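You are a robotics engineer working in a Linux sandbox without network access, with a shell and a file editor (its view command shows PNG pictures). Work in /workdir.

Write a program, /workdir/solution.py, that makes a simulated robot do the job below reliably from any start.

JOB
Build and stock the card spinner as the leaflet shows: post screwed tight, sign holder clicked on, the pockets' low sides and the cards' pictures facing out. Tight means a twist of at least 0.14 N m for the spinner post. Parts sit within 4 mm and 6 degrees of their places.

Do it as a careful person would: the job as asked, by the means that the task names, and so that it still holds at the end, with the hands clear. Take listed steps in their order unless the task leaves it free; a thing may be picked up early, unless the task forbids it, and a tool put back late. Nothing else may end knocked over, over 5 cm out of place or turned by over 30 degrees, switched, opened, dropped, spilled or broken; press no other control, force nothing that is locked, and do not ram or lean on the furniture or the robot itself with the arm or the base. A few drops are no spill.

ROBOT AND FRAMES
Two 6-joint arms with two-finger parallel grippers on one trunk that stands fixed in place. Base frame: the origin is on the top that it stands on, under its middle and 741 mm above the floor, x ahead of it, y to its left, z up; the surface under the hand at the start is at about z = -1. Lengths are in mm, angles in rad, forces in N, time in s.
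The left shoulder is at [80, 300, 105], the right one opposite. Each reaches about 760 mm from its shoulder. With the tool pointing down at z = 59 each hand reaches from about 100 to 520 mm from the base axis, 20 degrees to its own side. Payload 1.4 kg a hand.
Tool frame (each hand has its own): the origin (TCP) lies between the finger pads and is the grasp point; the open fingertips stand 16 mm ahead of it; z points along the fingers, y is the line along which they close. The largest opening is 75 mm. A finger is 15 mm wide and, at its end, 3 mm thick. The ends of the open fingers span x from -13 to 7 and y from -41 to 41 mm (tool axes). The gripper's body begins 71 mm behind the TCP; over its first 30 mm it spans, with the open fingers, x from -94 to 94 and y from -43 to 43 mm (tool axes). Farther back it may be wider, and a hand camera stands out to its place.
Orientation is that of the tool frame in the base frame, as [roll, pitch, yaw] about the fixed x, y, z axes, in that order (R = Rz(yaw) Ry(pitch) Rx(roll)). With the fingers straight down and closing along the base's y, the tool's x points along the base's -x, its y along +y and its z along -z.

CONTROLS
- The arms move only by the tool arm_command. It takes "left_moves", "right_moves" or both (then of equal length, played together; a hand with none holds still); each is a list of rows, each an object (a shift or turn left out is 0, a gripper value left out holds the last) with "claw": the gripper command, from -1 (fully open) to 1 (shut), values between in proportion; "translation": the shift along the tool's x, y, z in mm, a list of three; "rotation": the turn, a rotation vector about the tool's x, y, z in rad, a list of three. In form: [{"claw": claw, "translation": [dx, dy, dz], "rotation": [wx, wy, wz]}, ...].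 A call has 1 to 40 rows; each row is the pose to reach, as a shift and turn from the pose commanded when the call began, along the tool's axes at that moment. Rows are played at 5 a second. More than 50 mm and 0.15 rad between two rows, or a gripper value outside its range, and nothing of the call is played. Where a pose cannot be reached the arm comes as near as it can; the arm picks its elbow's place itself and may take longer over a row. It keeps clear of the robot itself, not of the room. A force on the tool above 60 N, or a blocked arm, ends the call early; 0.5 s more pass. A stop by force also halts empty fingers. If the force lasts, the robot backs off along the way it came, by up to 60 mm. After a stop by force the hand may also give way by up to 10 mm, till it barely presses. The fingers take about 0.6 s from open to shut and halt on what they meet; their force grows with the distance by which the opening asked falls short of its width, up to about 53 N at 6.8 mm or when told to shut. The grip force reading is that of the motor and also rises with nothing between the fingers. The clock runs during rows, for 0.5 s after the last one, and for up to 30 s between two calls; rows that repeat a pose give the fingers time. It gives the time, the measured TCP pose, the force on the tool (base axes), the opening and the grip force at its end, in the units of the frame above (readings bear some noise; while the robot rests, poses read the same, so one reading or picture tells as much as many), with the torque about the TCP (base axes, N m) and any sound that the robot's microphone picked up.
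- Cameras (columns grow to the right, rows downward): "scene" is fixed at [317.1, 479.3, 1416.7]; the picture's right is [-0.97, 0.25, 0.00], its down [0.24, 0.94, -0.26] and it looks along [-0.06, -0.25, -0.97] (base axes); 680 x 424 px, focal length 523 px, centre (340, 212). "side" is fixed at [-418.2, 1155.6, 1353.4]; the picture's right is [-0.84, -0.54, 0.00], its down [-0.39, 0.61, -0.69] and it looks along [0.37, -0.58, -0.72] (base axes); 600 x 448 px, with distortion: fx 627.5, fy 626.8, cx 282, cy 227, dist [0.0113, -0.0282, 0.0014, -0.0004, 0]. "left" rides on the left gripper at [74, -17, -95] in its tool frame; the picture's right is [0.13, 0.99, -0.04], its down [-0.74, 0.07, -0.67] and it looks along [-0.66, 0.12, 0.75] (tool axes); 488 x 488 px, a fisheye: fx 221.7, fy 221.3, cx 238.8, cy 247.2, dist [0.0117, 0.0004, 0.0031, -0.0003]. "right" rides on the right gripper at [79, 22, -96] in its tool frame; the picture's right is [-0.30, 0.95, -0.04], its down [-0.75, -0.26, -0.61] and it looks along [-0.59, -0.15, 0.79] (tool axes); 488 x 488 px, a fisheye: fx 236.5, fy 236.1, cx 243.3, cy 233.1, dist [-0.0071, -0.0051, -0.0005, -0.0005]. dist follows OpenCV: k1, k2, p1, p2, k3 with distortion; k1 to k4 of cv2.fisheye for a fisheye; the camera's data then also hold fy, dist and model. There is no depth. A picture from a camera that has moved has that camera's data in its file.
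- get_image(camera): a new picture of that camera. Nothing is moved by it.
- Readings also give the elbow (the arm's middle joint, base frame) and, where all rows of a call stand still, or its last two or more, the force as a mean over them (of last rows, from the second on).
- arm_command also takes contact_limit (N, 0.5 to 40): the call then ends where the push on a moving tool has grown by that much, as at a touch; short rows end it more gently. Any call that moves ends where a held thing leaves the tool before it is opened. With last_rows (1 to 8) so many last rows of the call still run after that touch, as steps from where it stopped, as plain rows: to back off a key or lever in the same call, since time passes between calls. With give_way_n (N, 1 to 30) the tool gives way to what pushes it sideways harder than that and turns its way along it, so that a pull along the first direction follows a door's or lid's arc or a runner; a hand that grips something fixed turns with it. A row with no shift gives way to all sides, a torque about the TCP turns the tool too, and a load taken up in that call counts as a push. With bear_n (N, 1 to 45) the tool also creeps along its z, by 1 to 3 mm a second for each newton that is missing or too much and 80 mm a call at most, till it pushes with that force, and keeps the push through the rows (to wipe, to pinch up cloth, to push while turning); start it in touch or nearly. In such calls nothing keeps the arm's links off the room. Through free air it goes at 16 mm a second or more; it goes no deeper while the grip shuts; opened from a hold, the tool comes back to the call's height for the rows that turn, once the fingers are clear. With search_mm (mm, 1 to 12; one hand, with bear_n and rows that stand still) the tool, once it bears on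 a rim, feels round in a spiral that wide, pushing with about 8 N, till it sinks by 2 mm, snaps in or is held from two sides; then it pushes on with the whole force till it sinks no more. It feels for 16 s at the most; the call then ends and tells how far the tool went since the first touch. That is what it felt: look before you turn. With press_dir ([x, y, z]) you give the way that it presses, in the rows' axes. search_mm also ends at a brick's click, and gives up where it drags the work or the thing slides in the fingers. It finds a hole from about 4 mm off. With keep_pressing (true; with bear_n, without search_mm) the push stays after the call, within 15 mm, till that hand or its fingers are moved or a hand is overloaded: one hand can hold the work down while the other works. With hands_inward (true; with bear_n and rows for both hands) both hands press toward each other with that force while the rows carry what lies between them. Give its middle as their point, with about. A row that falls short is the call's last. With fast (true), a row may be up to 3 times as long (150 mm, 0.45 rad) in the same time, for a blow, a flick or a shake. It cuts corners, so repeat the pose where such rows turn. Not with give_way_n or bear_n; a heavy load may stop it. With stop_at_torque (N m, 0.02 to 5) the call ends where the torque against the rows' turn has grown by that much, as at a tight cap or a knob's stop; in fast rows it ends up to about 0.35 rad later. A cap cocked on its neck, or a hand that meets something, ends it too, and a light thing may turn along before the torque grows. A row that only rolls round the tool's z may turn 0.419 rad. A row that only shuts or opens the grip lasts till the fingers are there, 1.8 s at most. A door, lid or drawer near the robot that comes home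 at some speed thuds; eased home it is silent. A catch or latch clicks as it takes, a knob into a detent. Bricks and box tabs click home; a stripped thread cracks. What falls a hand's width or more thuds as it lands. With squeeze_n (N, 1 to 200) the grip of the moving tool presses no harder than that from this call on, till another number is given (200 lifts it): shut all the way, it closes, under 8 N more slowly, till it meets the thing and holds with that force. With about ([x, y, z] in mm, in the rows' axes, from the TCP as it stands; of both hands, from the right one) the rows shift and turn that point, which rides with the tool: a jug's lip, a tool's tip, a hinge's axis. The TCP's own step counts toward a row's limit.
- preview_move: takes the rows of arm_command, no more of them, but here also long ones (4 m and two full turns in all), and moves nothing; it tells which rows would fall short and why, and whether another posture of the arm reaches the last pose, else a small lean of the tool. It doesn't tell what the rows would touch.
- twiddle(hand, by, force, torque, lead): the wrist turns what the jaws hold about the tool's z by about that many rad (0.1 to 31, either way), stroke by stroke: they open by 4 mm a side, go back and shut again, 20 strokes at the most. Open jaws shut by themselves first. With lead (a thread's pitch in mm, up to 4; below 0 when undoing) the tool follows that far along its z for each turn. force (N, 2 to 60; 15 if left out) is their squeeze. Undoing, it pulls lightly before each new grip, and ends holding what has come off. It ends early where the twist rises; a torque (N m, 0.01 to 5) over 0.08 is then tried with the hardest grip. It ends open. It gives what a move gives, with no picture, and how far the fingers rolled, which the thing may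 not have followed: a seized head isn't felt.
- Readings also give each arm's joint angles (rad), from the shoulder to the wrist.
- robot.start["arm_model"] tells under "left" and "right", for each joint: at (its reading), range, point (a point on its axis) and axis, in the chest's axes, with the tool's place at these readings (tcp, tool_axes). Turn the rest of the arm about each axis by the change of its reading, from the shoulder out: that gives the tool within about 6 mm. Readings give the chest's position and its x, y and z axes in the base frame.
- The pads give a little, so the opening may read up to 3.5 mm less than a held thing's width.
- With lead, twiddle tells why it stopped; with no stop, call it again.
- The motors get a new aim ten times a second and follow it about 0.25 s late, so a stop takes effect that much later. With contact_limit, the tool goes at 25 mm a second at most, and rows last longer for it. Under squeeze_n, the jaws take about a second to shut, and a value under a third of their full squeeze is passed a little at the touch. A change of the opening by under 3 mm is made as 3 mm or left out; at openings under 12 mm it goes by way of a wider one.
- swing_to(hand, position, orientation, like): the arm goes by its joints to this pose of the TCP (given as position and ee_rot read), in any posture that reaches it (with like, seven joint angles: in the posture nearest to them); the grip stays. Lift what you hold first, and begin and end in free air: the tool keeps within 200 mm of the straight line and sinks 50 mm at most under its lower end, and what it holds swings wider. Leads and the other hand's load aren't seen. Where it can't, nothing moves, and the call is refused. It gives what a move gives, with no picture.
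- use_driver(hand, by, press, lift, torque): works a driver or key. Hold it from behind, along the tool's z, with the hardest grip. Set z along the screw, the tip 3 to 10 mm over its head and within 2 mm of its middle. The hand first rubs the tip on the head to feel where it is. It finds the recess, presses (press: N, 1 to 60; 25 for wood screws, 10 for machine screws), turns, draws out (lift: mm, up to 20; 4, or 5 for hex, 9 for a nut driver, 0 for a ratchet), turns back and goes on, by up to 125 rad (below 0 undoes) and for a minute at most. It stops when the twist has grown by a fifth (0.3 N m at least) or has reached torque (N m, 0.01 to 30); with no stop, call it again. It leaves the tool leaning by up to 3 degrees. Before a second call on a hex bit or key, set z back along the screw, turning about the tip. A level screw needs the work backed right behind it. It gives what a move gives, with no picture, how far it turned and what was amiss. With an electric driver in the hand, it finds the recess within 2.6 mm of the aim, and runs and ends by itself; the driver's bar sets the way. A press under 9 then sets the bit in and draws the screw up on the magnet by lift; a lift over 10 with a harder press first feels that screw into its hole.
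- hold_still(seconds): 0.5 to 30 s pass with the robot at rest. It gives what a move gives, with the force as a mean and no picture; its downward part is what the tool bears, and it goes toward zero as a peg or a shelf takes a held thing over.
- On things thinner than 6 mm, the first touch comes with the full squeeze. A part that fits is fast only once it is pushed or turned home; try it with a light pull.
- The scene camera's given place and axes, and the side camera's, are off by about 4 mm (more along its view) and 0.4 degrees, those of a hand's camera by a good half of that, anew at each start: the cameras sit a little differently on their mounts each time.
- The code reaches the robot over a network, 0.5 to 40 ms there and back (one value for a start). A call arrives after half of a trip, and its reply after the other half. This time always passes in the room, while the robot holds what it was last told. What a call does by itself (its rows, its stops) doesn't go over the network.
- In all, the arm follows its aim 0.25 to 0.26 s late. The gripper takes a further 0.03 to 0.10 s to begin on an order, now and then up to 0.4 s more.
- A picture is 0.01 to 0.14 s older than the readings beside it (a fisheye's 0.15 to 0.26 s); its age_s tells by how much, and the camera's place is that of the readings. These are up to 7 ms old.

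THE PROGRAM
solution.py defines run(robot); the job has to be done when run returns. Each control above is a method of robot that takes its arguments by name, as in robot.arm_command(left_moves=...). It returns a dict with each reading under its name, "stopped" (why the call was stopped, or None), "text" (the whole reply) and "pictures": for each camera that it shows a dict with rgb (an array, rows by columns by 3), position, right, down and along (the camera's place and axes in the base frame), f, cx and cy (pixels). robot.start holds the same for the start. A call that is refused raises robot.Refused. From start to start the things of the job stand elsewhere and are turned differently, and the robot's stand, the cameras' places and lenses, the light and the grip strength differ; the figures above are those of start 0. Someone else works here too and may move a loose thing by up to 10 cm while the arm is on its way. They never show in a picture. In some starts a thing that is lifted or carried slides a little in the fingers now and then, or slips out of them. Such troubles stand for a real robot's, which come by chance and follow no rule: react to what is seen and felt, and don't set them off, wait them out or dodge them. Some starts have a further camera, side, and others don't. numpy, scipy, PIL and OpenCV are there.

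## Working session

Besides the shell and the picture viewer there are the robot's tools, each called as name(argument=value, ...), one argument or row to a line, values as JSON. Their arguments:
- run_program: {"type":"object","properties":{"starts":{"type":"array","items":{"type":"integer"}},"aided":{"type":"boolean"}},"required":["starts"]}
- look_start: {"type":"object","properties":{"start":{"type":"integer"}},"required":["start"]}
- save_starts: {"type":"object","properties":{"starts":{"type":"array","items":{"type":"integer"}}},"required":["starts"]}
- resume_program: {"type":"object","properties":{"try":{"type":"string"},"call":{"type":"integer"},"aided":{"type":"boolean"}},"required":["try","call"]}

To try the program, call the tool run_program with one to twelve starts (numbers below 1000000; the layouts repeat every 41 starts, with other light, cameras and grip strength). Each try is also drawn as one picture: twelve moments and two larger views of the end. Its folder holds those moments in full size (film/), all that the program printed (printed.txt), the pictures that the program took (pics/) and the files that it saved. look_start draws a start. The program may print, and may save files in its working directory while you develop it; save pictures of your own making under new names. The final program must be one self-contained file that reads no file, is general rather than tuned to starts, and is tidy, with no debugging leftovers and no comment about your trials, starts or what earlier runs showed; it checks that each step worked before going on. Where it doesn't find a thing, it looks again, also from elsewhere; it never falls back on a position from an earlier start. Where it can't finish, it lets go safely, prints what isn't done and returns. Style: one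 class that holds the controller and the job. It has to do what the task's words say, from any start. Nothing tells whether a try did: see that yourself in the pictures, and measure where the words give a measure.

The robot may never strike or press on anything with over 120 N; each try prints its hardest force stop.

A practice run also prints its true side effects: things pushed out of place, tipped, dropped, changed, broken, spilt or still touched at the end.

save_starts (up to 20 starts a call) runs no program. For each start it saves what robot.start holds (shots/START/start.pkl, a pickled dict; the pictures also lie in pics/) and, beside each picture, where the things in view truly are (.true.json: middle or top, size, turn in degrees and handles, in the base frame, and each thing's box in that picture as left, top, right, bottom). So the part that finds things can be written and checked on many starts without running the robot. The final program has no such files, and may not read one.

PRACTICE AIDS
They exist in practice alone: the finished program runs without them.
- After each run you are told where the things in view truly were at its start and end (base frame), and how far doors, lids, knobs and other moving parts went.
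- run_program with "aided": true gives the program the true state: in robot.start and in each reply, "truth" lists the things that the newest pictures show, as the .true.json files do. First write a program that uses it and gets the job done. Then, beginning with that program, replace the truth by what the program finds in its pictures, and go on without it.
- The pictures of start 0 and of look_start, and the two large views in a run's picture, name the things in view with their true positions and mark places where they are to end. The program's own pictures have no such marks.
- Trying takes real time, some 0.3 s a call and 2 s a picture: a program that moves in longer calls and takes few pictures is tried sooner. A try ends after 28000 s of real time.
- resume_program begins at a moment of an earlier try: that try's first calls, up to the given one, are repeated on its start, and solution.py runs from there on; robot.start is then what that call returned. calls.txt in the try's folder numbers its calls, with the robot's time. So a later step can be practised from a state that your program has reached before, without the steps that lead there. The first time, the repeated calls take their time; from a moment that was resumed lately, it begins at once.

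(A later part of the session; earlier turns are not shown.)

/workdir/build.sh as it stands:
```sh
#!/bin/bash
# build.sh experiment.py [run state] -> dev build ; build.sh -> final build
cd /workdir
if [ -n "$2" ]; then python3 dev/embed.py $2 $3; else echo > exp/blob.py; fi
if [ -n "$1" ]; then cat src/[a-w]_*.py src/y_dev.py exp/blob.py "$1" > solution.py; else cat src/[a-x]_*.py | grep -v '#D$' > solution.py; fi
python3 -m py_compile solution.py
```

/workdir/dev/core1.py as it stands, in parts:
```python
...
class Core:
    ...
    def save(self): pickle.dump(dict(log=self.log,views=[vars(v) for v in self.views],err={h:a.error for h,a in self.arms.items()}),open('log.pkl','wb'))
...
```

```bash
cd /workdir && cat src/n_ctrl.py src/d_parts.py
```

```text
# ---------------------------------------------------------------------------- the robot and its job

OPEN, HOVER = 75.0, 6.0
TOP_MIDDLE, TOP_EXTENT = (300, 0), (330, 820)    # the part of the top that the hands reach
# Rounds of places, off the middle of a seat, at which a part is tried.
SEARCH = 1.5 * np.array([[(0, 0), (0, 1), (0, -1)], [(0, 0), (1, 0), (-1, 0)], [(0, 0), (1, 1), (-1, -1)],
                         [(0, 0), (1, -1), (-1, 1)], [(0, 2), (0, -2), (2, 0)]])
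# How a held thing may have slid, a little or far: down and aside (mm), and round the pads (degrees).
SLIDES = [(range(-10, 21, 5), [0], range(-16, 17, 8)), (range(-12, 49, 6), range(-12, 13, 6), range(-48, 49, 8))]
SWAYS = (0.0, 2.5, -2.5, 4.5, -4.5, 0.0)
TIGHT, TWIST_NOISE = 0.14, 0.033    # N m
MOST_GIVE = 0.4    # rad: how far a motor may lag behind its aim
CLICKS = {"snap", "click"}
MISHAPS = 4    # how many are put right in one step of the job before it is given up
REST = np.array([0.0, -0.35, 0.1, 1.3, 0.0, 0.0])
PARKED = np.array([0.0, -0.55, -0.05, 1.4, 0.0, 0.0])
FIRST = operator.itemgetter(0)
OTHER = {"left": "right", "right": "left"}
MIRROR = {"left": np.ones(6), "right": np.array([-1.0, 1, 1, 1, -1, -1])}
# High postures of the left arm, between the arms' roots, from which it overlooks the top.
OVERLOOKS = np.array([(-0.6, -0.1, 0.2, 1.4, 0.6, 1.2), (-0.7, 0.1, -0.4, 1.3, -0.2, 1.5),
                      (-0.4, -0.3, 0.4, 0.8, -0.3, 0.6), (0.0, -0.4, 0.3, 1.4, -0.6, -0.6),
                      (0.0, -0.5, 0.2, 1.4, -0.5, -1.1), (-0.4, -0.2, 0.1, 1.3, -0.4, -1.1),
                      (-0.5, 0.2, -0.6, 1.4, -0.2, -1.1), (-0.3, -0.1, 0.1, 1.4, 0.8, -1.5),
                      (-0.4, -0.2, 0.2, 1.4, 0.7, -0.9), REST])
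# Others, from which it sees the end of the top on its own side.
SIDE_LOOKS = np.array([(0.1, -0.6, 0.1, 1.4, 0.5, -1.5), (-0.1, -0.2, -0.1, 1.4, 0.8, -1.9),
                       (0.1, -0.7, -0.2, 1.4, 0.6, -1.7), (-0.3, -0.4, 0.3, 1.4, 1.2, 1.8)])


class SpinnerJob:
    """Drives the arms, keeps track of the parts, and builds the spinner."""

    def __init__(self, robot):
        self.robot = robot
        self.arms = {hand: SimpleNamespace(error=arm_error(hand, np.zeros(15)), swing=None, held=None,
                                           load=0.0, bias=np.zeros(3), space=[None])
                     for hand in HANDS}
        self.size, self.floor, self.things, self.twists, self.heard = 0.94, -5.0, [], [], set()
        self.kinds, self.rng = kit(self.size), np.random.default_rng(0)
        self.note(robot.start)
        for arm in self.arms.values():
            arm.aim, arm.sent, arm.press = arm.joints, arm.read, 0.0

    # ------------------------------------------------------------------------ moving

    def note(self, reply):
        """Takes over a reply's readings."""
        self.reply = reply
        self.heard |= {sound for sound in CLICKS if sound in reply.get("text", "").partition("heard:")[2]}
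        for hand, arm in self.arms.items():
            arm.read = shift(*reply[hand + "_position"])
            arm.read[:3, :3] = Rotation.from_euler("xyz", reply[hand + "_ee_rot"]).as_matrix()
            arm.joints, arm.gap = solve(hand, arm.read), reply[hand + "_finger_gap"]
            swing = arm.joints[0]
            arm.swing = np.clip(swing if arm.swing is None else arm.swing,
                                swing - FIRST_JOINT_PLAY, swing + FIRST_JOINT_PLAY)

    def sag(self, hand, joints):
        return sag(hand, joints, self.arms[hand].load)

    def bent(self, hand):
        """The joint angles with the play and sag that the motors do not see."""
        arm = self.arms[hand]
        return np.r_[arm.swing, arm.joints[1:]] + self.sag(hand, arm.joints)

    def tool(self, hand):
        """Where the tool truly is."""
        return true_pose(hand, self.bent(hand), self.arms[hand].error)

    def motors(self, hand, tool):
        """The motor angles at which the tool truly has a pose."""
        error = self.arms[hand].error
        joints = solve(hand, inverse(error.root) @ tool)
        return joints - error.joints - self.sag(hand, joints)

    def play(self, hand, aims, gap=None, press=None, **options):
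        """Commands a series of motor angles; tells whether the arm followed to the end.

        The soft joints are aimed so far beyond them that they bear what is held, or press down."""
        arm, steps = self.arms[hand], []
        press = -arm.load if press is None else press
        sent, force = arm.sent, arm.press
        for aim in aims + aims[-1:] * int(abs(press - force) / 3 + 1 - len(aims)):
            force += np.clip(press - force, -3, 3)
            beyond = np.clip(aim + force * give(hand, aim), JOINT_LOW, JOINT_HIGH)
            way = difference(forward(hand, beyond), sent)
            count = int(max(norm(way[:3]) / 49, norm(way[3:]) / 0.147)) + 1
            for _ in range(count):
                sent = nudged(sent, way / count)
                steps.append((aim, sent, force))
        claw = {} if gap is None else {"claw": float(1 - 2 * gap / OPEN)}
        for first in range(0, len(steps), 40):
            vectors = [to_vector(inverse(arm.sent) @ step[1]).tolist() for step in steps[first:first + 40]]
            rows = [{"translation": vector[:3], "rotation": vector[3:], **claw} for vector in vectors]
            self.note(self.robot.arm_command(**{hand + "_moves": rows}, **options))
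            arm.aim, arm.sent, arm.press = steps[first + len(rows) - 1]
            dev_call(self, hand, len(rows))  #D
            if self.reply["stopped"] or "out of reach" in self.reply["text"]:
                self.aim_afresh(hand)
                return False
        return True

    def aim_afresh(self, hand):
        """Makes the present pose the commanded one, from which later rows count."""
        arm = self.arms[hand]
        arm.aim = np.clip(arm.joints, JOINT_LOW, JOINT_HIGH)
        arm.sent, arm.press = forward(hand, arm.aim), 0.0
        angles = Rotation.from_matrix(arm.sent[:3, :3]).as_euler("xyz")
        self.note(self.robot.swing_to(hand=hand, position=arm.sent[:3, 3].tolist(),
                                      orientation=angles.tolist()))
        dev_call(self, hand, 0)  #D

    def follow(self, hand, postures, pace=1.0, **options):
        """Moves by the joints through postures, easing in and out."""
        aims, start = [], self.arms[hand].aim
        for goal in postures:
            poses = [forward(hand, joints) for joints in np.linspace(start, goal, 9)]
            steps = np.array([difference(*pair) for pair in zip(poses, poses[1:])])
            rows = 8 * max(norm(steps[:, :3]).max() / 45, norm(steps[:, 3:]).max() / 0.135) / pace
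            aims += [start + (goal - start) * part for part in eased(rows)]
            start = goal
        return self.play(hand, aims, **options)

    def glide(self, hand, tools, speed=50.0, **options):
        """Moves the tool along straight lines through poses."""
        arm, aims = self.arms[hand], []
        start = forward(hand, arm.aim)
        for tool in tools:
            joints = self.motors(hand, shift(*arm.bias) @ tool)
            if joint_room(joints) < -0.1:
                raise RuntimeError("a pose is out of reach")
            way = difference(forward(hand, joints), start)
            rows = max(5 * norm(way[:3]) / speed, norm(way[3:]) / 0.1)
            aims += [solve(hand, nudged(start, way * part)) for part in eased(rows)]
            start = nudged(start, way)
        return self.play(hand, aims, **options)

    def settle(self, hand, tool, point, tolerance=0.5, stroke=4.0):
        """Brings a point of the tool's frame to its place. Each try comes from above, so that the
        joints' friction leaves the same miss, and the next one allows for it."""
        arm = self.arms[hand]
        for attempt in range(7):
            miss = apply(tool, point) - apply(self.tool(hand), point)
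            if attempt: DEV.miss.append(miss.round(1))  #D
            if attempt:
                if norm(miss * [1, 1, 0.4]) < tolerance:
                    break
                arm.bias = np.clip(arm.bias + miss * (1.0 if attempt == 1 else 0.7), -8, 8)
            self.glide(hand, [shift(z=stroke) @ tool, tool], 30)
        plog('   settle', *DEV.miss, 'bias', self.arms[hand].bias.round(1)); DEV.miss = []  #D

    def move_fingers(self, hand, gap, squeeze=200):
        self.play(hand, [self.arms[hand].aim] * 4, gap, press=0, squeeze_n=squeeze)

    # ------------------------------------------------------------------------ looking

    def look(self, hand):
        """A view through a hand's camera, once the arm has come to rest."""
        before = self.tool(hand)  #D
        self.note(self.robot.hold_still(seconds=0.5))
        DEV.log.append(('look', hand, self.arms[hand].aim.copy(), self.arms[hand].joints.copy(), {k: v for k, v in self.reply.items() if k not in ('pictures', 'truth')}, difference(self.tool(hand), before)))  #D
        picture = self.robot.get_image(camera=hand)["pictures"][hand]
        view = SimpleNamespace(hand=hand, rgb=np.array(picture["rgb"]), lens=lens_of(picture),
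                               mount=inverse(self.arms[hand].read) @ camera_pose(picture),
                               joints=self.bent(hand),
                               stance={each: (self.bent(each), self.arms[each].gap) for each in HANDS})
        dev_view(self, view)  #D
        return self.situate(prepare(view))

    def situate(self, view):
        """Works out where a view was taken from, and where the arms were."""
        arm = self.arms[view.hand]
        arm.mount = nudged(view.mount, arm.error.mount)
        view.pose = true_pose(view.hand, view.joints, arm.error) @ arm.mount
        pads = itertools.product((-20, -15, -10), view.stance[view.hand][1] * np.array([-0.5, 0.5]),
                                 (-25, -30, -35, -40))
        view.finger_pixels = project(view.lens, apply(inverse(arm.mount), list(pads)))
        view.robot = []
        for hand, (joints, gap) in view.stance.items():
            error = self.arms[hand].error
            view.robot += arm_bodies(hand, joints + error.joints, gap, error.root)
        return view

    def calibrate(self, views):
        """Finds the arms' errors from views, and the places of the room that these show."""
        matches = match_views(views)
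        errors = calibrate(views, matches)
        for hand in HANDS:
            self.arms[hand].error = errors[hand]
            plog(hand, errors[hand].joints / DEG, errors[hand].root[:3, 3], errors[hand].mount[:3], len(matches[0]))  #D
        for view in views:
            self.situate(view)
        return point_cloud(views, matches)

    def overlook(self):
        """Raises both hands and takes views of the whole top."""
        for hand, arm in self.arms.items():
            raised = solve(hand, nudged(arm.read, np.r_[0, 0, 45, -0.14 * chain(hand, arm.joints)[1][1]]))
            self.follow(hand, [np.minimum(raised, JOINT_HIGH), np.r_[arm.joints[0], REST[1:]]], gap=OPEN)
        for hand in HANDS:
            self.follow(hand, [REST])
            self.aim_afresh(hand)
        views = []
        for hand in HANDS:
            for posture in OVERLOOKS:
                self.follow(hand, [posture * MIRROR[hand]])
                views.append(self.look(hand))
        return views


# ---------------------------------------------------------------------------- the parts

# The kit's measures at size 1; its true size is found from the turntable. Each part's frame lies
# in the middle of its underside. The low side of a pocket and the picture of a card face along x.
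COLLAR, SPINDLE, STUD = 20.0, 73.0, 85.0
BEARING, DISC, HUB = 10.0, 15.5, 38.0
SLOT_CIRCLE, SLOT_STEP = 78.1, 72 * DEG
POST_SHOULDER, POST, THREAD = 107.5, 115.5, 5.4
HOLDER, SOCKET = 29.2, 15.5
TAB, POCKET_FLOOR, LOW_WALL, HIGH_WALL = 11.0, 3.3, 32.6, 62.6
CARD = 119.5
RACK, RACK_PLACES, CARD_ROW = 17.0, 46.6 * np.arange(-2, 3), -113.3


def kit(size):
    """The kinds of parts: their shapes, and by what colour, section and turns they are found."""
    slot = frame((-5.2, 5.2), (-21, 21), 0)
    slots = [turn(2, i * SLOT_STEP) @ shift(SLOT_CIRCLE, 0, DISC) for i in range(5)]
    ovals = [moved(shift(x, 0, 42) @ np.diag([1, *radii, 1]) @ turn(1, np.pi / 2), rim(1, 0, 60))
             for radii in ((37, 21), (31.5, 16)) for x in (-2.2, 2.2)]    # the sign's rim, and its printed ring
    rack = box((-116.5, 116.5), (-171.3, 61.7), (0, RACK))
    shapes = {
        "foot": shape_of([drum(65.2, 0, 8.2), drum(23.3, 13.7, COLLAR, 19.1), drum(6.7, COLLAR, SPINDLE),
                          drum(2.3, SPINDLE, STUD), hull(drum(64, 8, 13.5, 23).corners)]),
        "bearing": shape_of([drum(18.5, 0.3, BEARING)], [rim(8.4, BEARING, 36), rim(18.5, 3.4), rim(18.5, 6.6)]),
        "turntable": shape_of([drum(100.4, 0, DISC), drum(18.6, DISC, HUB - 0.4)],
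                              [moved(pose, slot) for pose in slots] + [rim(6.8, HUB - 0.4)]),
        "post": shape_of([drum(11.3, 0, 3), drum(11.3, 3, 7, 7.5), drum(7.5, 7, POST_SHOULDER),
                          drum(5.8, POST_SHOULDER, POST)]),
        "holder": shape_of([drum(13.3, 0.6, HOLDER - 1.2, bevel=1.5)], [rim(4.5, HOLDER - 1.2)]),
        "sign": shape_of([hull(np.vstack(ovals[:2])[::2, :3], ovals[:2]), drum(4, 0, 24)], ovals[2:]),
        "pocket": shape_of([box((-6.3, -3.1), (-47.7, 47.7), (0, HIGH_WALL)),
                            box((-3.1, 6.3), (-47.7, 47.7), (0, LOW_WALL)),
                            box((-4, 4), (-19.5, 19.5), (-TAB, 0))],
                           [frame((-3.1, 3.1), (-44.6, 44.6), LOW_WALL)]),
        "card": shape_of([box((-1.5, 1.5), (-43.7, 43.7), (0, CARD))]),
        "stocked card": shape_of([hull(np.vstack([frame((-3, 3), (-43.7, 43.7), 0),    # all that it sways through
                                                  frame((-6.8, 8.7), (-43.7, 43.7), CARD)])[:, :3])]),
        "stock": shape_of([drum(98, 0, DISC + POCKET_FLOOR + CARD, 104)]),    # the room that pockets and cards take
        "rack": shape_of([rack], [moved(shift(x, 0, RACK), slot) for x in RACK_PLACES]),
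        "full rack": shape_of([rack] + [box((x - 5, x + 5), (-48.3, 48.3), (RACK, RACK + HIGH_WALL))
                                        for x in RACK_PLACES]
                              + [hull(box((x - 2, x + 2), (CARD_ROW - 44, CARD_ROW + 44),
                                          (RACK, RACK + CARD)).corners) for x in RACK_PLACES]),
    }
    shapes["fallen post"] = shapes["post"]
    any_way, one_way, two_ways = np.arange(-90, 90, 6) * DEG, [0.0], [0.0, np.pi]
    level, reversible = [np.eye(4)], [turn(2, angle) for angle in two_ways]
    about = [turn(2, angle * DEG) for angle in (0, -12, 12, -24, 24)]
    leans = [turn(2, yaw) @ turn(1, 14 * DEG) for yaw in np.arange(0, 360, 60) * DEG]
    fallen = [way @ shift(0, size * POST / 2, 9) @ turn(0, np.pi / 2) for way in reversible]
    # The colour, the section that has it, the yaws of that section, the attitudes in which the
    # part shows such a section, and the mass (kg).
    traits = {
        "foot": ("white", [drum(62, 5, 9)], one_way, level, 0.8),
        "bearing": ("steel", [drum(17, 8, 10)], one_way, level + leans, 0.05),
        "turntable": ("pink", [drum(17, 28, 32)], one_way, [turn(2, i * SLOT_STEP / 4) for i in range(4)], 0.29),
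        "post": ("brass", [drum(6, 73, 77)], one_way, level, 0.12),
        "fallen post": ("brass", [box((-5, 5), (-48, 48), (7, 11))], any_way, fallen, 0.12),
        "holder": ("pink", [drum(12, 16, 20)], one_way, level, 0.01),
        "sign": ("cream", [box((-1, 1), (-32, 32), (40, 44))], any_way, about, 0.01),
        "pocket": ("teal", [box((-4, 4), (-46, 46), (23, 27))], any_way, reversible, 0.04),
        "card": ("white", [box((-1, 1), (-41, 41), (88, 92))], any_way, level, 0.01),
        "full rack": ("teal", [box((x - 3, x + 3), (-46, 46), (62, 66)) for x in RACK_PLACES],
                      any_way, reversible, 0.8),
    }
    traits.update({name: (None, [rack], any_way, level, 0.01) for name in ("stocked card", "stock", "rack")})
    kinds = {name: SimpleNamespace(name=name, shape=scaled(shapes[name], size), colour=colour,
                                   section=scaled(shape_of(section), size), yaws=yaws, attitudes=attitudes,
                                   weight=9.81 * mass * size ** 3)
             for name, (colour, section, yaws, attitudes, mass) in traits.items()}
    # Where the pads may go, how thick the part is there, the turns that leave it alike for the
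    # fingers, their squeeze (N), and how far it rises till it is free.
    all_ways = np.arange(0, 360, 15) * DEG
    holds = {
        "bearing": ([(0, 0, 11 / size)], 38.2, all_ways, 40, 20),
        "turntable": ([(0, 0, 27.5)], 37.2, all_ways, 200, 25),
        "post": ([(0, 0, 70), (0, 0, 88)], 15.0, all_ways, 200, 30),
        "holder": ([(0, 0, 19)], 26.6, all_ways, 200, 25),
        "sign": ([(0, 0, 46), (0, 0, 61)], 3.4, two_ways, 30, 25),
        "pocket": ([(-4.7, y, 54) for y in (0, -17, 17, -34, 34)] + [(-4.7, y, 59) for y in (0, -10, 10)],
                   3.2, one_way, 40, 25),
        "card": ([(0, y, CARD - z) for y in (0, -24, 24) for z in (18, 28, 38)], 3.0, one_way, 25, 22),
        "stocked card": ([(0.7, 0, CARD - 18)], 3.0, one_way, 25, 22),
    }
    for name, (pads, thickness, alike, squeeze, rise) in holds.items():
        grips = [hand_pose(size * np.array(pad), yaw * DEG, pitch * DEG) @ shift(z=-PAD) for pad in pads
                 for yaw in ((90, -90) if alike is one_way else (90,)) for pitch in range(-40, 73, 8)]
        vars(kinds[name]).update(grips=grips, thickness=size * thickness, alike=alike, squeeze=squeeze,
                                 opening=size * thickness + (17 if thickness > 6 else 14), rise=rise)
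    kinds["stocked card"].opening += 12
    # The part that it sits on, its poses there, and how deep it goes in.
    seats = {
        "bearing": ("foot", [upright(COLLAR * UP, yaw) for yaw in all_ways], STUD - COLLAR),
        "turntable": ("foot", [upright((COLLAR + BEARING) * UP, yaw) for yaw in all_ways],
                      STUD - COLLAR - BEARING),
        "post": ("foot", [upright((SPINDLE + THREAD) * UP, yaw) for yaw in all_ways], STUD - SPINDLE - THREAD),
        "holder": ("post", [upright(POST_SHOULDER * UP, yaw) for yaw in all_ways], POST - POST_SHOULDER),
        "sign": ("holder", [upright((HOLDER - SOCKET) * UP, yaw) for yaw in all_ways], SOCKET),
        "pocket": ("turntable", slots, TAB),
        "card": ("pocket", [shift(0.8, 0, POCKET_FLOOR) @ turn(1, -2.5 * DEG)], LOW_WALL - POCKET_FLOOR),
    }
    for name, (host, poses, depth) in seats.items():
        vars(kinds[name]).update(host=host, depth=size * depth, stand_off=6.0 * (name == "card"),
                                 seats=[shift(*(size - 1) * pose[:3, 3]) @ pose for pose in poses],
                                 on_spindle=name in ("bearing", "turntable"), loose=name in ("pocket", "card", "sign"))
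    return kinds


def seat_on(on, pose, depth, swivel=0.0):
    """A seat: the thing that it is on, the pose there, how deep a part goes in, and by how much the
    part is turned in the fingers beforehand."""
    return SimpleNamespace(on=on, pose=pose, depth=depth, swivel=swivel)
```

```bash
cd /workdir && cat exp/e10.py exp/e13.py src/y_dev.py && ./build.sh exp/e10.py
```

```text
def experiment(job):
    job.survey(); dev_world(job); dev_state(job, 'survey'); job.build()
def experiment(job):
    restore(job); job.build()


import pickle, sys, traceback
np.set_printoptions(precision=2, suppress=True, linewidth=200)
DEV = SimpleNamespace(log=[], views=[], calls=0, truth={}, extra=[], n=0, miss=[])
def plog(*a):
    with open('trace.txt', 'a') as f: print(*[round(float(x), 2) if isinstance(x, (float, np.floating)) else x for x in a], file=f)
def dev_call(self, h, n):
    d = self.reply; a = self.arms[h]; f = sys._getframe(1); names = []
    while f and len(names) < 3:
        if f.f_code.co_name not in ('play',): names.append(f.f_code.co_name)
        f = f.f_back
    ex = [l for l in d['text'].split('\n') if not l.startswith(('left_', 'right_', 'time_s', 'chest', 'left joints', 'right joints'))]
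    tag = '<'.join(names[:2])
    if tag != 'glide<settle' or ex: plog(' ', DEV.calls, h[0], tag, n, self.tool(h)[:3, 3].round(1), 'lag', (a.read[:3, 3] - forward(h, a.aim)[:3, 3]).round(1), 'F', np.round(d[h + '_force']).astype(int), 'Tz', d[h + '_torque'][2], 'gap', d[h + '_finger_gap'], d[h + '_grip_force'], 't', d['time_s'], *ex)
    DEV.log.append((tag, h, a.aim.copy(), a.joints.copy(), {k: v for k, v in d.items() if k not in ('pictures', 'truth')}))
def dev_view(self, v):
    self.situate(v); v.call = DEV.calls; v.truth = DEV.truth; DEV.views.append(SimpleNamespace(**{k: getattr(v, k) for k in ('hand', 'lens', 'mount', 'joints', 'stance', 'pose', 'call', 'truth')}))
TRUE_NAMES = {'foot': 'spinner foot', 'bearing': 'thrust bearing', 'turntable': 'spinner turntable', 'post': 'spinner post', 'holder': 'sign holder', 'sign': 'oval sign', 'pocket': 'card pocket', 'card': 'sleeved greeting', 'stocked card': 'sleeved greeting'}
def dev_err(kind, pose, truth=None):
    c = apply(pose, kind.shape.middle); T = [t for t in (truth or DEV.truth or []) if t['name'] == TRUE_NAMES.get(kind.name)]
    if not T: return ''
    t = min(T, key=lambda t: norm(c - t['centre']))
    y = {'pocket': 360, 'card': 360, 'sign': 180, 'turntable': 72}.get(kind.name)
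    return 'err %s' % (c - t['centre']).round(1) + (' yaw %.0f' % wrap(heading(pose) / DEG + 90 - t['yaw'], y) if y else '') + ' tilt %.1f/%s' % (lean(pose) / DEG, t['tilt'])
def dev_fit(self, thing, views, spread, found, pivot):
    b = max(found, key=lambda f: f.share)
    plog('fit', len(DEV.extra), thing.kind.name, [v.call for v in views] if len(views) < 5 else len(views), 'share', np.array([f.share for f in found] if len(found) < 6 else [found[0].share, b.share]), b.count, 'd', (b.change[:6] * [1, 1, 1, 57, 57, 57]).round(1), dev_err(thing.kind, b.pose, [t for v in views[:4] for t in v.truth or []]))
    DEV.extra.append(dict(name=thing.kind.name, calls=[v.call for v in views], spread=spread, pivot=pivot, start=thing.pose, pose=b.pose, size=self.size, others=[(t.kind.name, t.pose) for t in self.things if t is not thing]))
def dev_world(job):
    T = [t for v in DEV.views[-14:] for t in v.truth or []]
    for t in job.things: plog('  world', t.kind.name, t.pose[:3, 3].round(1), round(heading(t.pose) / DEG), dev_err(t.kind, t.pose, T))
def dev_state(job, tag):
    plog('STATE', tag, DEV.calls)
    pickle.dump({k: v for k, v in vars(job).items() if k not in ('robot', 'reply')}, open('state_%s.pkl' % tag, 'wb'))
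def dev_load(job, blob, calls):
    import base64, lzma; fresh = job.arms
    vars(job).update(pickle.loads(lzma.decompress(base64.b64decode(blob)))); DEV.calls = calls
    job.kinds = kit(job.size)
    for h, a in job.arms.items(): vars(a).update({**vars(fresh[h]), **vars(a)})
    job.note(job.robot.start)
    for t in job.things: t.kind = job.kinds[t.kind]; t.pose = to_pose(to_vector(t.pose)); t.home = getattr(t, 'home', job.root(t) is job.foot)
class Spy:
    def __init__(self, robot): self.r = robot; self.start = robot.start; self.Refused = robot.Refused
    def __getattr__(self, name):
        def f(**k):
            r = getattr(self.r, name)(**k); DEV.calls += 1
            if name == 'get_image': DEV.truth = r.get('truth')
            return r
        return f
def dev_save(job):
    keep = ('hand', 'lens', 'mount', 'joints', 'stance', 'pose', 'call', 'truth')
    pickle.dump(dict(log=DEV.log, extra=DEV.extra, views=[{k: getattr(v, k) for k in keep} for v in DEV.views], err={h: a.error for h, a in job.arms.items()}), open('log.pkl', 'wb'))
def run(robot):
    job = SpinnerJob(Spy(robot))
    try: experiment(job)
    except Exception: plog(traceback.format_exc()); print(traceback.format_exc().splitlines()[-1]); dev_state(job, 'fail'); dev_save(job); [job.look(h) for h in HANDS]
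    dev_save(job)
def tr(name):
    return [(t['centre'], t['yaw'], t['tilt']) for t in DEV.truth or [] if t['name'] == TRUE_NAMES[name]]
def peek(job, *names):
    job.robot.get_image(camera='side' if 'side' in job.robot.start.get('pictures', {}) else 'scene')
    plog('TRUE', *[(n, tr(n)) for n in names])
```

run_program(
  starts=[1002],
  aided=true,
)

```text
start 1002: the program ran to its end; ended at 1974 s after 1097 calls; force stops 0; side effects: none; picture: runs/070_start1002/film.png
truly, at the start (base frame, mm): thrust bearing middle [287.0, 310.0, 8.0], turned -153.0 degrees; spinner turntable middle [383.0, 425.0, 21.0], turned 152.0 degrees; oval sign middle [454.0, 265.0, 33.0], turned 101.0 degrees; card pocket middle [222.0, -48.0, 35.0], turned -97.0 degrees; sleeved greeting middle [211.0, -151.0, 65.0], turned -98.0 degrees; card pocket middle [264.0, -54.0, 35.0], turned 82.0 degrees; sleeved greeting middle [253.0, -157.0, 65.0], turned -98.0 degrees; card pocket middle [306.0, -60.0, 35.0], turned 82.0 degrees; sleeved greeting middle [295.0, -163.0, 65.0], turned -98.0 degrees; card pocket middle [348.0, -66.0, 35.0], turned 82.0 degrees; sleeved greeting middle [336.0, -168.0, 65.0], turned -98.0 degrees; card pocket middle [390.0, -72.0, 35.0], turned 82.0 degrees; sleeved greeting middle [378.0, -174.0, 65.0], turned -98.0 degrees; spinner post middle [389.0, 272.0, 57.0], turned -127.0 degrees; sign holder middle [338.0, 278.0, 17.0], turned 167.0 degrees; turntable board middle [378.0, 391.0, 6.0], turned -100.0 degrees
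truly, at the end (base frame, mm): thrust bearing middle [388.0, 110.0, 19.0], turned 123.0 degrees; spinner turntable middle [388.0, 110.0, 40.0], turned -51.0 degrees; oval sign middle [388.0, 110.0, 201.0], turned 150.0 degrees; card pocket middle [407.0, 179.0, 61.0], turned 164.0 degrees; sleeved greeting middle [461.0, 114.0, 95.0], turned 93.0 degrees; card pocket middle [413.0, 43.0, 61.0], turned 21.0 degrees; sleeved greeting middle [331.0, 64.0, 95.0], turned -52.0 degrees; card pocket middle [459.0, 113.0, 61.0], turned 93.0 degrees; sleeved greeting middle [328.0, 149.0, 95.0], turned -123.0 degrees; card pocket middle [332.0, 66.0, 61.0], turned -52.0 degrees; sleeved greeting middle [408.0, 180.0, 95.0], turned 163.0 degrees; card pocket middle [328.0, 149.0, 61.0], turned -123.0 degrees; sleeved greeting middle [413.0, 43.0, 95.0], turned 21.0 degrees; spinner post middle [388.0, 110.0, 115.0], turned 50.0 degrees; sign holder middle [388.0, 110.0, 173.0], turned 137.0 degrees; tea towel middle [211.0, -453.0, 16.0], its own corners [[194.0, -580.0, -4.0], [264.0, -449.0, -3.0], [197.0, -358.0, -4.0], [107.0, -507.0, -4.0]], 22% lying open
The spinner is built and stocked.
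```

```bash
cd /workdir && ls runs/069_start1002/pics | tail -20 && rm -f dev/v.png && python3 -c "
from PIL import Image
import glob
fs=sorted(glob.glob('runs/069_start1002/pics/*.png'))[-8:-2]
print(fs)
W=Image.new('RGB',(488*3,488*2))
for i,f in enumerate(fs): W.paste(Image.open(f),(488*(i%3),488*(i//3)))
W.save('dev/v.png')"; dev/tt 070_start1002 "MOVE|SLID|SPIN" 150
```

```text
657_left.json
657_left.png
659_right.json
659_right.png
665_left.json
665_left.png
681_left.json
681_left.png
683_right.json
683_right.png
689_left.json
689_left.png
691_right.json
691_right.png
695_left.json
695_left.png
698_right.json
698_right.png
701_right.json
701_right.png
['runs/069_start1002/pics/665_left.png', 'runs/069_start1002/pics/681_left.png', 'runs/069_start1002/pics/683_right.png', 'runs/069_start1002/pics/689_left.png', 'runs/069_start1002/pics/691_right.png', 'runs/069_start1002/pics/695_left.png']
MOVE bearing left 0.23 to foot pitch 24 0. 0. 11. swivel 0 call 110 t 178.5
MOVE turntable left 0.22 to foot pitch -16 0. 0. 25. swivel 0 call 160 t 274.2
MOVE post left 0.42 to foot pitch 32 0. 0. 63. swivel 0 call 231 t 379.9
MOVE pocket left 0.69 to turntable pitch 24 -4. 0. 49. swivel 0 call 444 t 696.1
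SLID pocket 1.45 1.63 0.2 -0.6 -0.8 -0.5 -0.1 0.1
MOVE pocket left 0.52 to turntable pitch 32 -4. 0. 49. swivel 0 call 498 t 818.9
MOVE pocket left 0.77 to turntable pitch 24 -4. 0. 49. swivel 0 call 547 t 906.2
SPIN left pocket 96 96.0
MOVE pocket left 1.01 to turntable pitch 24 -4. 0. 49. swivel 0 call 610 t 1032.2
MOVE pocket left 2.17 to turntable pitch 24 -4. 0. 49. swivel 0 call 669 t 1137.4
MOVE card left 2.18 to pocket pitch 32 0. 0. 92. swivel 0 call 712 t 1218.8
MOVE card right 2.61 to pocket pitch 40 0. 0. 92. swivel 0 call 759 t 1309.2
MOVE card left 3.3 to pocket pitch 40 0. 0. 92. swivel 0 call 806 t 1399.4
SPIN left stocked card -120 -120.0
MOVE card left 2.31 to pocket pitch 40 0. 0. 92. swivel 0 call 874 t 1542.3
SPIN left pocket -96 -96.0
MOVE card left 1.4 to pocket pitch 32 0. 0. 74. swivel 0 call 945 t 1703.3
MOVE holder left 0.61 to post pitch 40 0. 0. 17. swivel 0 call 994 t 1795.5
MOVE sign left 1.26 to holder pitch 48 0. 0. 42. swivel 0 call 1051 t 1889.5
```

View /workdir/dev/v.png

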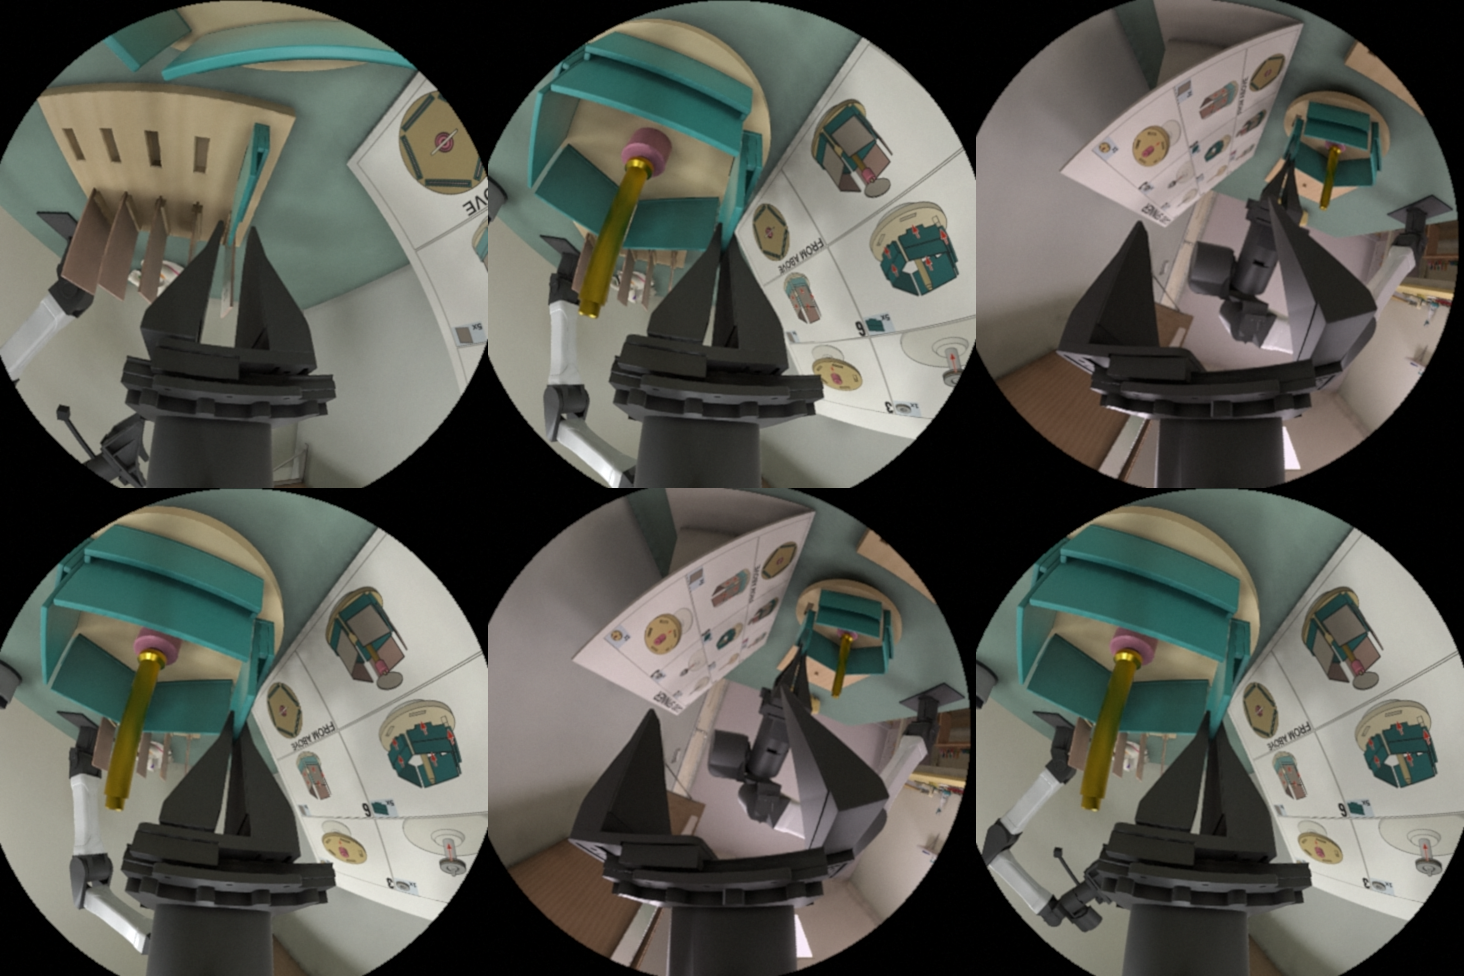

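```bash
cd /workdir && cat dev/lib.py && cat runs/069_start1002/pics/681_left.json && sed -n '/def aim_camera/,/def discover/p' src/o_plan.py
```

```text
import sys,pickle,time,glob
import os
_s=''.join(open(_f).read() for _f in sorted(glob.glob('/workdir/src/[a-w]_*.py')));_p='/tmp/all_%d.py'%os.getpid();open(_p,'w').write(_s);exec(compile(_s,_p,'exec'))
from cam import grid
np.set_printoptions(precision=2,suppress=True,linewidth=190)
def loadrun(run,calls=None,prep=True):
    run=glob.glob(f'/workdir/runs/{run}')[0]
    d=pickle.load(open(run+'/log.pkl','rb'));V=[];job=d['job']=fakejob(d)
    F=sorted((int(f.split('/')[-1].split('_')[0]),f) for f in glob.glob(run+'/pics/*.png') if 'left' in f or 'right' in f)[-len(d['views']):]
    for v,(_,f) in zip(d['views'],F):
        if calls and not calls[0]<=v['call']<=calls[1]: continue
        v=SimpleNamespace(**v);v.rgb=cv2.imread(f)[...,::-1].copy()
        if prep: prepare(v)
        v.pose0=v.pose;job.situate(v);v.tool=true_pose(v.hand,v.joints,d['err'][v.hand]);V.append(v)
    d['views']=V;d['by']={v.call:v for v in V}
    return d
def plane(v,o,a,b,w,h,res=0.2,step=10,T=np.eye(4),dots=True):
    """rectified view of the plane o + X a + Y b, Y upward in the picture"""
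    X,Y=np.meshgrid(np.arange(w[0],w[1],res),np.arange(h[1],h[0],-res))
    P=np.array(o)+X[...,None]*np.array(a)+Y[...,None]*np.array(b)
    uv=project(v.lens,apply(inverse(v.pose)@T,P)).astype(np.float32)
    im=cv2.remap(v.rgb,uv[...,0],uv[...,1],cv2.INTER_LANCZOS4)
    if dots:
      for y in range(-300,300,step):
        for x in range(-300,300,step):
            cv2.circle(im,(int((x-w[0])/res),int((h[1]-y)/res)),2 if x==y==0 else 1,(255,0,0),-1)
        if y%(2*step)==0: cv2.putText(im,str(y),(0,int((h[1]-y)/res)+4),0,.35,(255,255,0))
    return im
def side(v,o,w,h,**k):
    a=unit(np.cross(np.array(o)-v.pose[:3,3],UP));return plane(v,o,a,UP,w,h,**k)
def zoom(v,P,size,n=300,draw=(),occ=True):
    """upright pinhole view toward P, size mm across, with outlines of (shape,pose) drawn"""
    e=v.pose[:3,3];a=unit(np.array(P)-e);r=unit(np.cross(a,UP));d=np.cross(a,r);D=norm(np.array(P)-e);res=size/n
    X,Y=np.meshgrid((np.arange(n)-n/2)*res,(np.arange(n)-n/2)*res)
    uv=pixels_of(v,np.array(P)+X[...,None]*r+Y[...,None]*d).astype(np.float32);im=cv2.remap(v.rgb,uv[...,0],uv[...,1],cv2.INTER_LANCZOS4)
    for k,(s,T) in enumerate(draw):
        E=moved(T,outline(s,apply(inverse(T),e)))[:,:3]
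        if occ: E=E[in_sight(v,E,list(draw))]
        E=E-e
        for x,y in zip(E@r/(E@a)*D/res+n/2,E@d/(E@a)*D/res+n/2):
            if 0<=x<n-1 and 0<=y<n-1: im[int(y):int(y)+2,int(x):int(x)+2]=[(255,0,0),(0,0,255),(255,255,0)][k%3]
    return im
def recal(V):
    c,n=calibrate(V)
    for v in V:
        prepare(v);v.tool=true_pose(v.hand,v.joints,c[v.hand]);v.pose=v.tool@nudged(v.mount,c[v.hand].mount);v.robot=gripper(v.tool,getattr(v,'gap',75))
    return c,n

def plog(*a): print(*[round(float(x),2) if isinstance(x,(float,np.floating)) else x for x in a])
def fakejob(d,i=-1):
    job=SpinnerJob(SimpleNamespace(start=d['log'][i][4]))
    for h in HANDS: job.arms[h].error=d['err'][h]
    return job
def alltruth(V): return list({(t['name'],tuple(t['centre'])):t for v in V for t in v.truth or [] if 'centre' in t}.values())
def showfit(run,ids,size=None,n=250,cols=4,plain=True,at=None):
    run=glob.glob(f'/workdir/runs/{run}')[0].split('/')[-1];X=pickle.load(open(f'/workdir/runs/{run}/log.pkl','rb'))['extra'];ims=[]
    for i in ids:
        x=X[i];d=loadrun(run,calls=(min(x['calls']),max(x['calls'])));K=kit(x['size']);s=K[x['name']].shape
        for c in x['calls'][:2]:
            v=d['by'][c];P=apply(x['pose'],s.middle if at is None else at)
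            if plain: ims.append(zoom(v,P,size or 3*s.reach,n))
            ims.append(zoom(v,P,size or 3*s.reach,n,draw=[(s,x['pose'])]+[(K[k].shape,p) for k,p in x['others'] if norm(p[:3,3]-P)<170]))
    grid(ims,cols)
def viewfix(v,V):
    """free pose correction of one view against calibrated views"""
    W=[v]+V;M=match_views(W);k=M[0]==0;M=[m[k] for m in M];C=np.array([w.pose for w in W]);x=np.zeros(6);sp=np.r_[5,5,5,.02,.02,.02]
    for tol in np.r_[np.geomspace(.02,.0015,10),[.0015]*5]:
        C[0]=nudged(v.pose,x);m,J=sight_line_misses(C,M);w=tol/(tol**2+m**2/4);J=J[:,:6]*w[:,None];N=J.T@J+np.diag(sp**-2.);x-=np.linalg.solve(N,J.T@(w*m)+x/sp**2)
    return x,np.sqrt(np.diag(np.linalg.inv(N))),int((abs(m)<.003).sum())
def plot(x,y,xr,yr,size=(190,130),title=''):
    im=np.full((size[1],size[0],3),255,np.uint8);f=lambda a,b:(int((a-xr[0])/(xr[1]-xr[0])*size[0]),int((yr[1]-b)/(yr[1]-yr[0])*size[1]))
    cv2.line(im,f(xr[0],0),f(xr[1],0),(200,200,200));cv2.line(im,f(0,yr[0]),f(0,yr[1]),(200,200,200));cv2.rectangle(im,(0,0),(size[0]-1,size[1]-1),(0,0,0))
    for a,b in zip(x,y): cv2.circle(im,f(a,np.clip(b,*yr)),1,(0,0,200),-1)
    cv2.putText(im,title,(3,12),0,.4,(0,0,0));return im
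def dev_fit(*a): pass
def dev_err(*a): return ''
DEV=SimpleNamespace(miss=[])
def statejob(run,tag):
    d=pickle.load(open(f'/workdir/runs/{run}/log.pkl','rb'));job=fakejob(d);st=pickle.load(open(f'/workdir/runs/{run}/state_{tag}.pkl','rb'))
    vars(job).update(st);job.kinds=kit(job.size)
    for t in job.things: t.kind=job.kinds[t.kind.name]
    return job
{"position": [456.4, 213.6, 173.7], "right": [0.9962, 0.0778, -0.0399], "down": [0.0667, -0.3808, 0.9223], "along": [0.0566, -0.9214, -0.3845], "f": 217.1, "cx": 240.6, "cy": 258.6, "fy": 216.7, "dist": [0.0571, -0.0049, 0.0013, -0.0006], "model": "fisheye", "age_s": 0.184}    def aim_camera(self, hand, points, distance, bodies=(), avoid=(), height=0.8):
        """Moves a hand's camera to see points; tells whether it could."""
        postures = self.viewpoints(hand, points, distance, list(bodies), avoid, height)
        return any(self.travel(hand, joints, OPEN) for joints in postures[:3])

    def views_around(self, hand, place, count, distance=230):
        views = []
        for _ in range(count):
            if self.aim_camera(hand, place[None], distance, avoid=[view.pose[:3, 3] for view in views]):
                views.append(self.look(hand))
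        return views

    def nearer_hand(self, place):
        return min(HANDS, key=lambda hand: norm(place - ARM_ROOT[hand]))

    def seek(self, kind, views, bodies, centre, extent, growth=0.0, least=0.17):
        """The fit of the likeliest thing of a kind around a place, if the views show one clearly enough."""
        best, best_score, turning = None, least, 0.08 * (len(kind.yaws) * len(kind.attitudes) > 1)
        for pose, response in likely_poses(views, kind, bodies, centre, extent):
            for attitude in kind.attitudes if 0.75 * np.sqrt(response) > best_score else ():
                leaning = 0.07 * (lean(attitude) > DEG)
                spread = [3, 3, 5, leaning, leaning, turning, growth]
                found = fit(views, kind.shape, pose @ attitude, spread, bodies, pose)
                score = found.share * np.sqrt(response) * (1 - leaning)
                if score > best_score and found.share > least + 0.13:
                    best, best_score = found, score
        plog('seek', kind.name, best and (best.pose[:3, 3], round(heading(best.pose) / DEG), round(lean(best.pose) / DEG), round(float(best.share), 2)), best_score)  #D
        return best

    def discover(self, name, views, beside=None, growth=0.0):
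```

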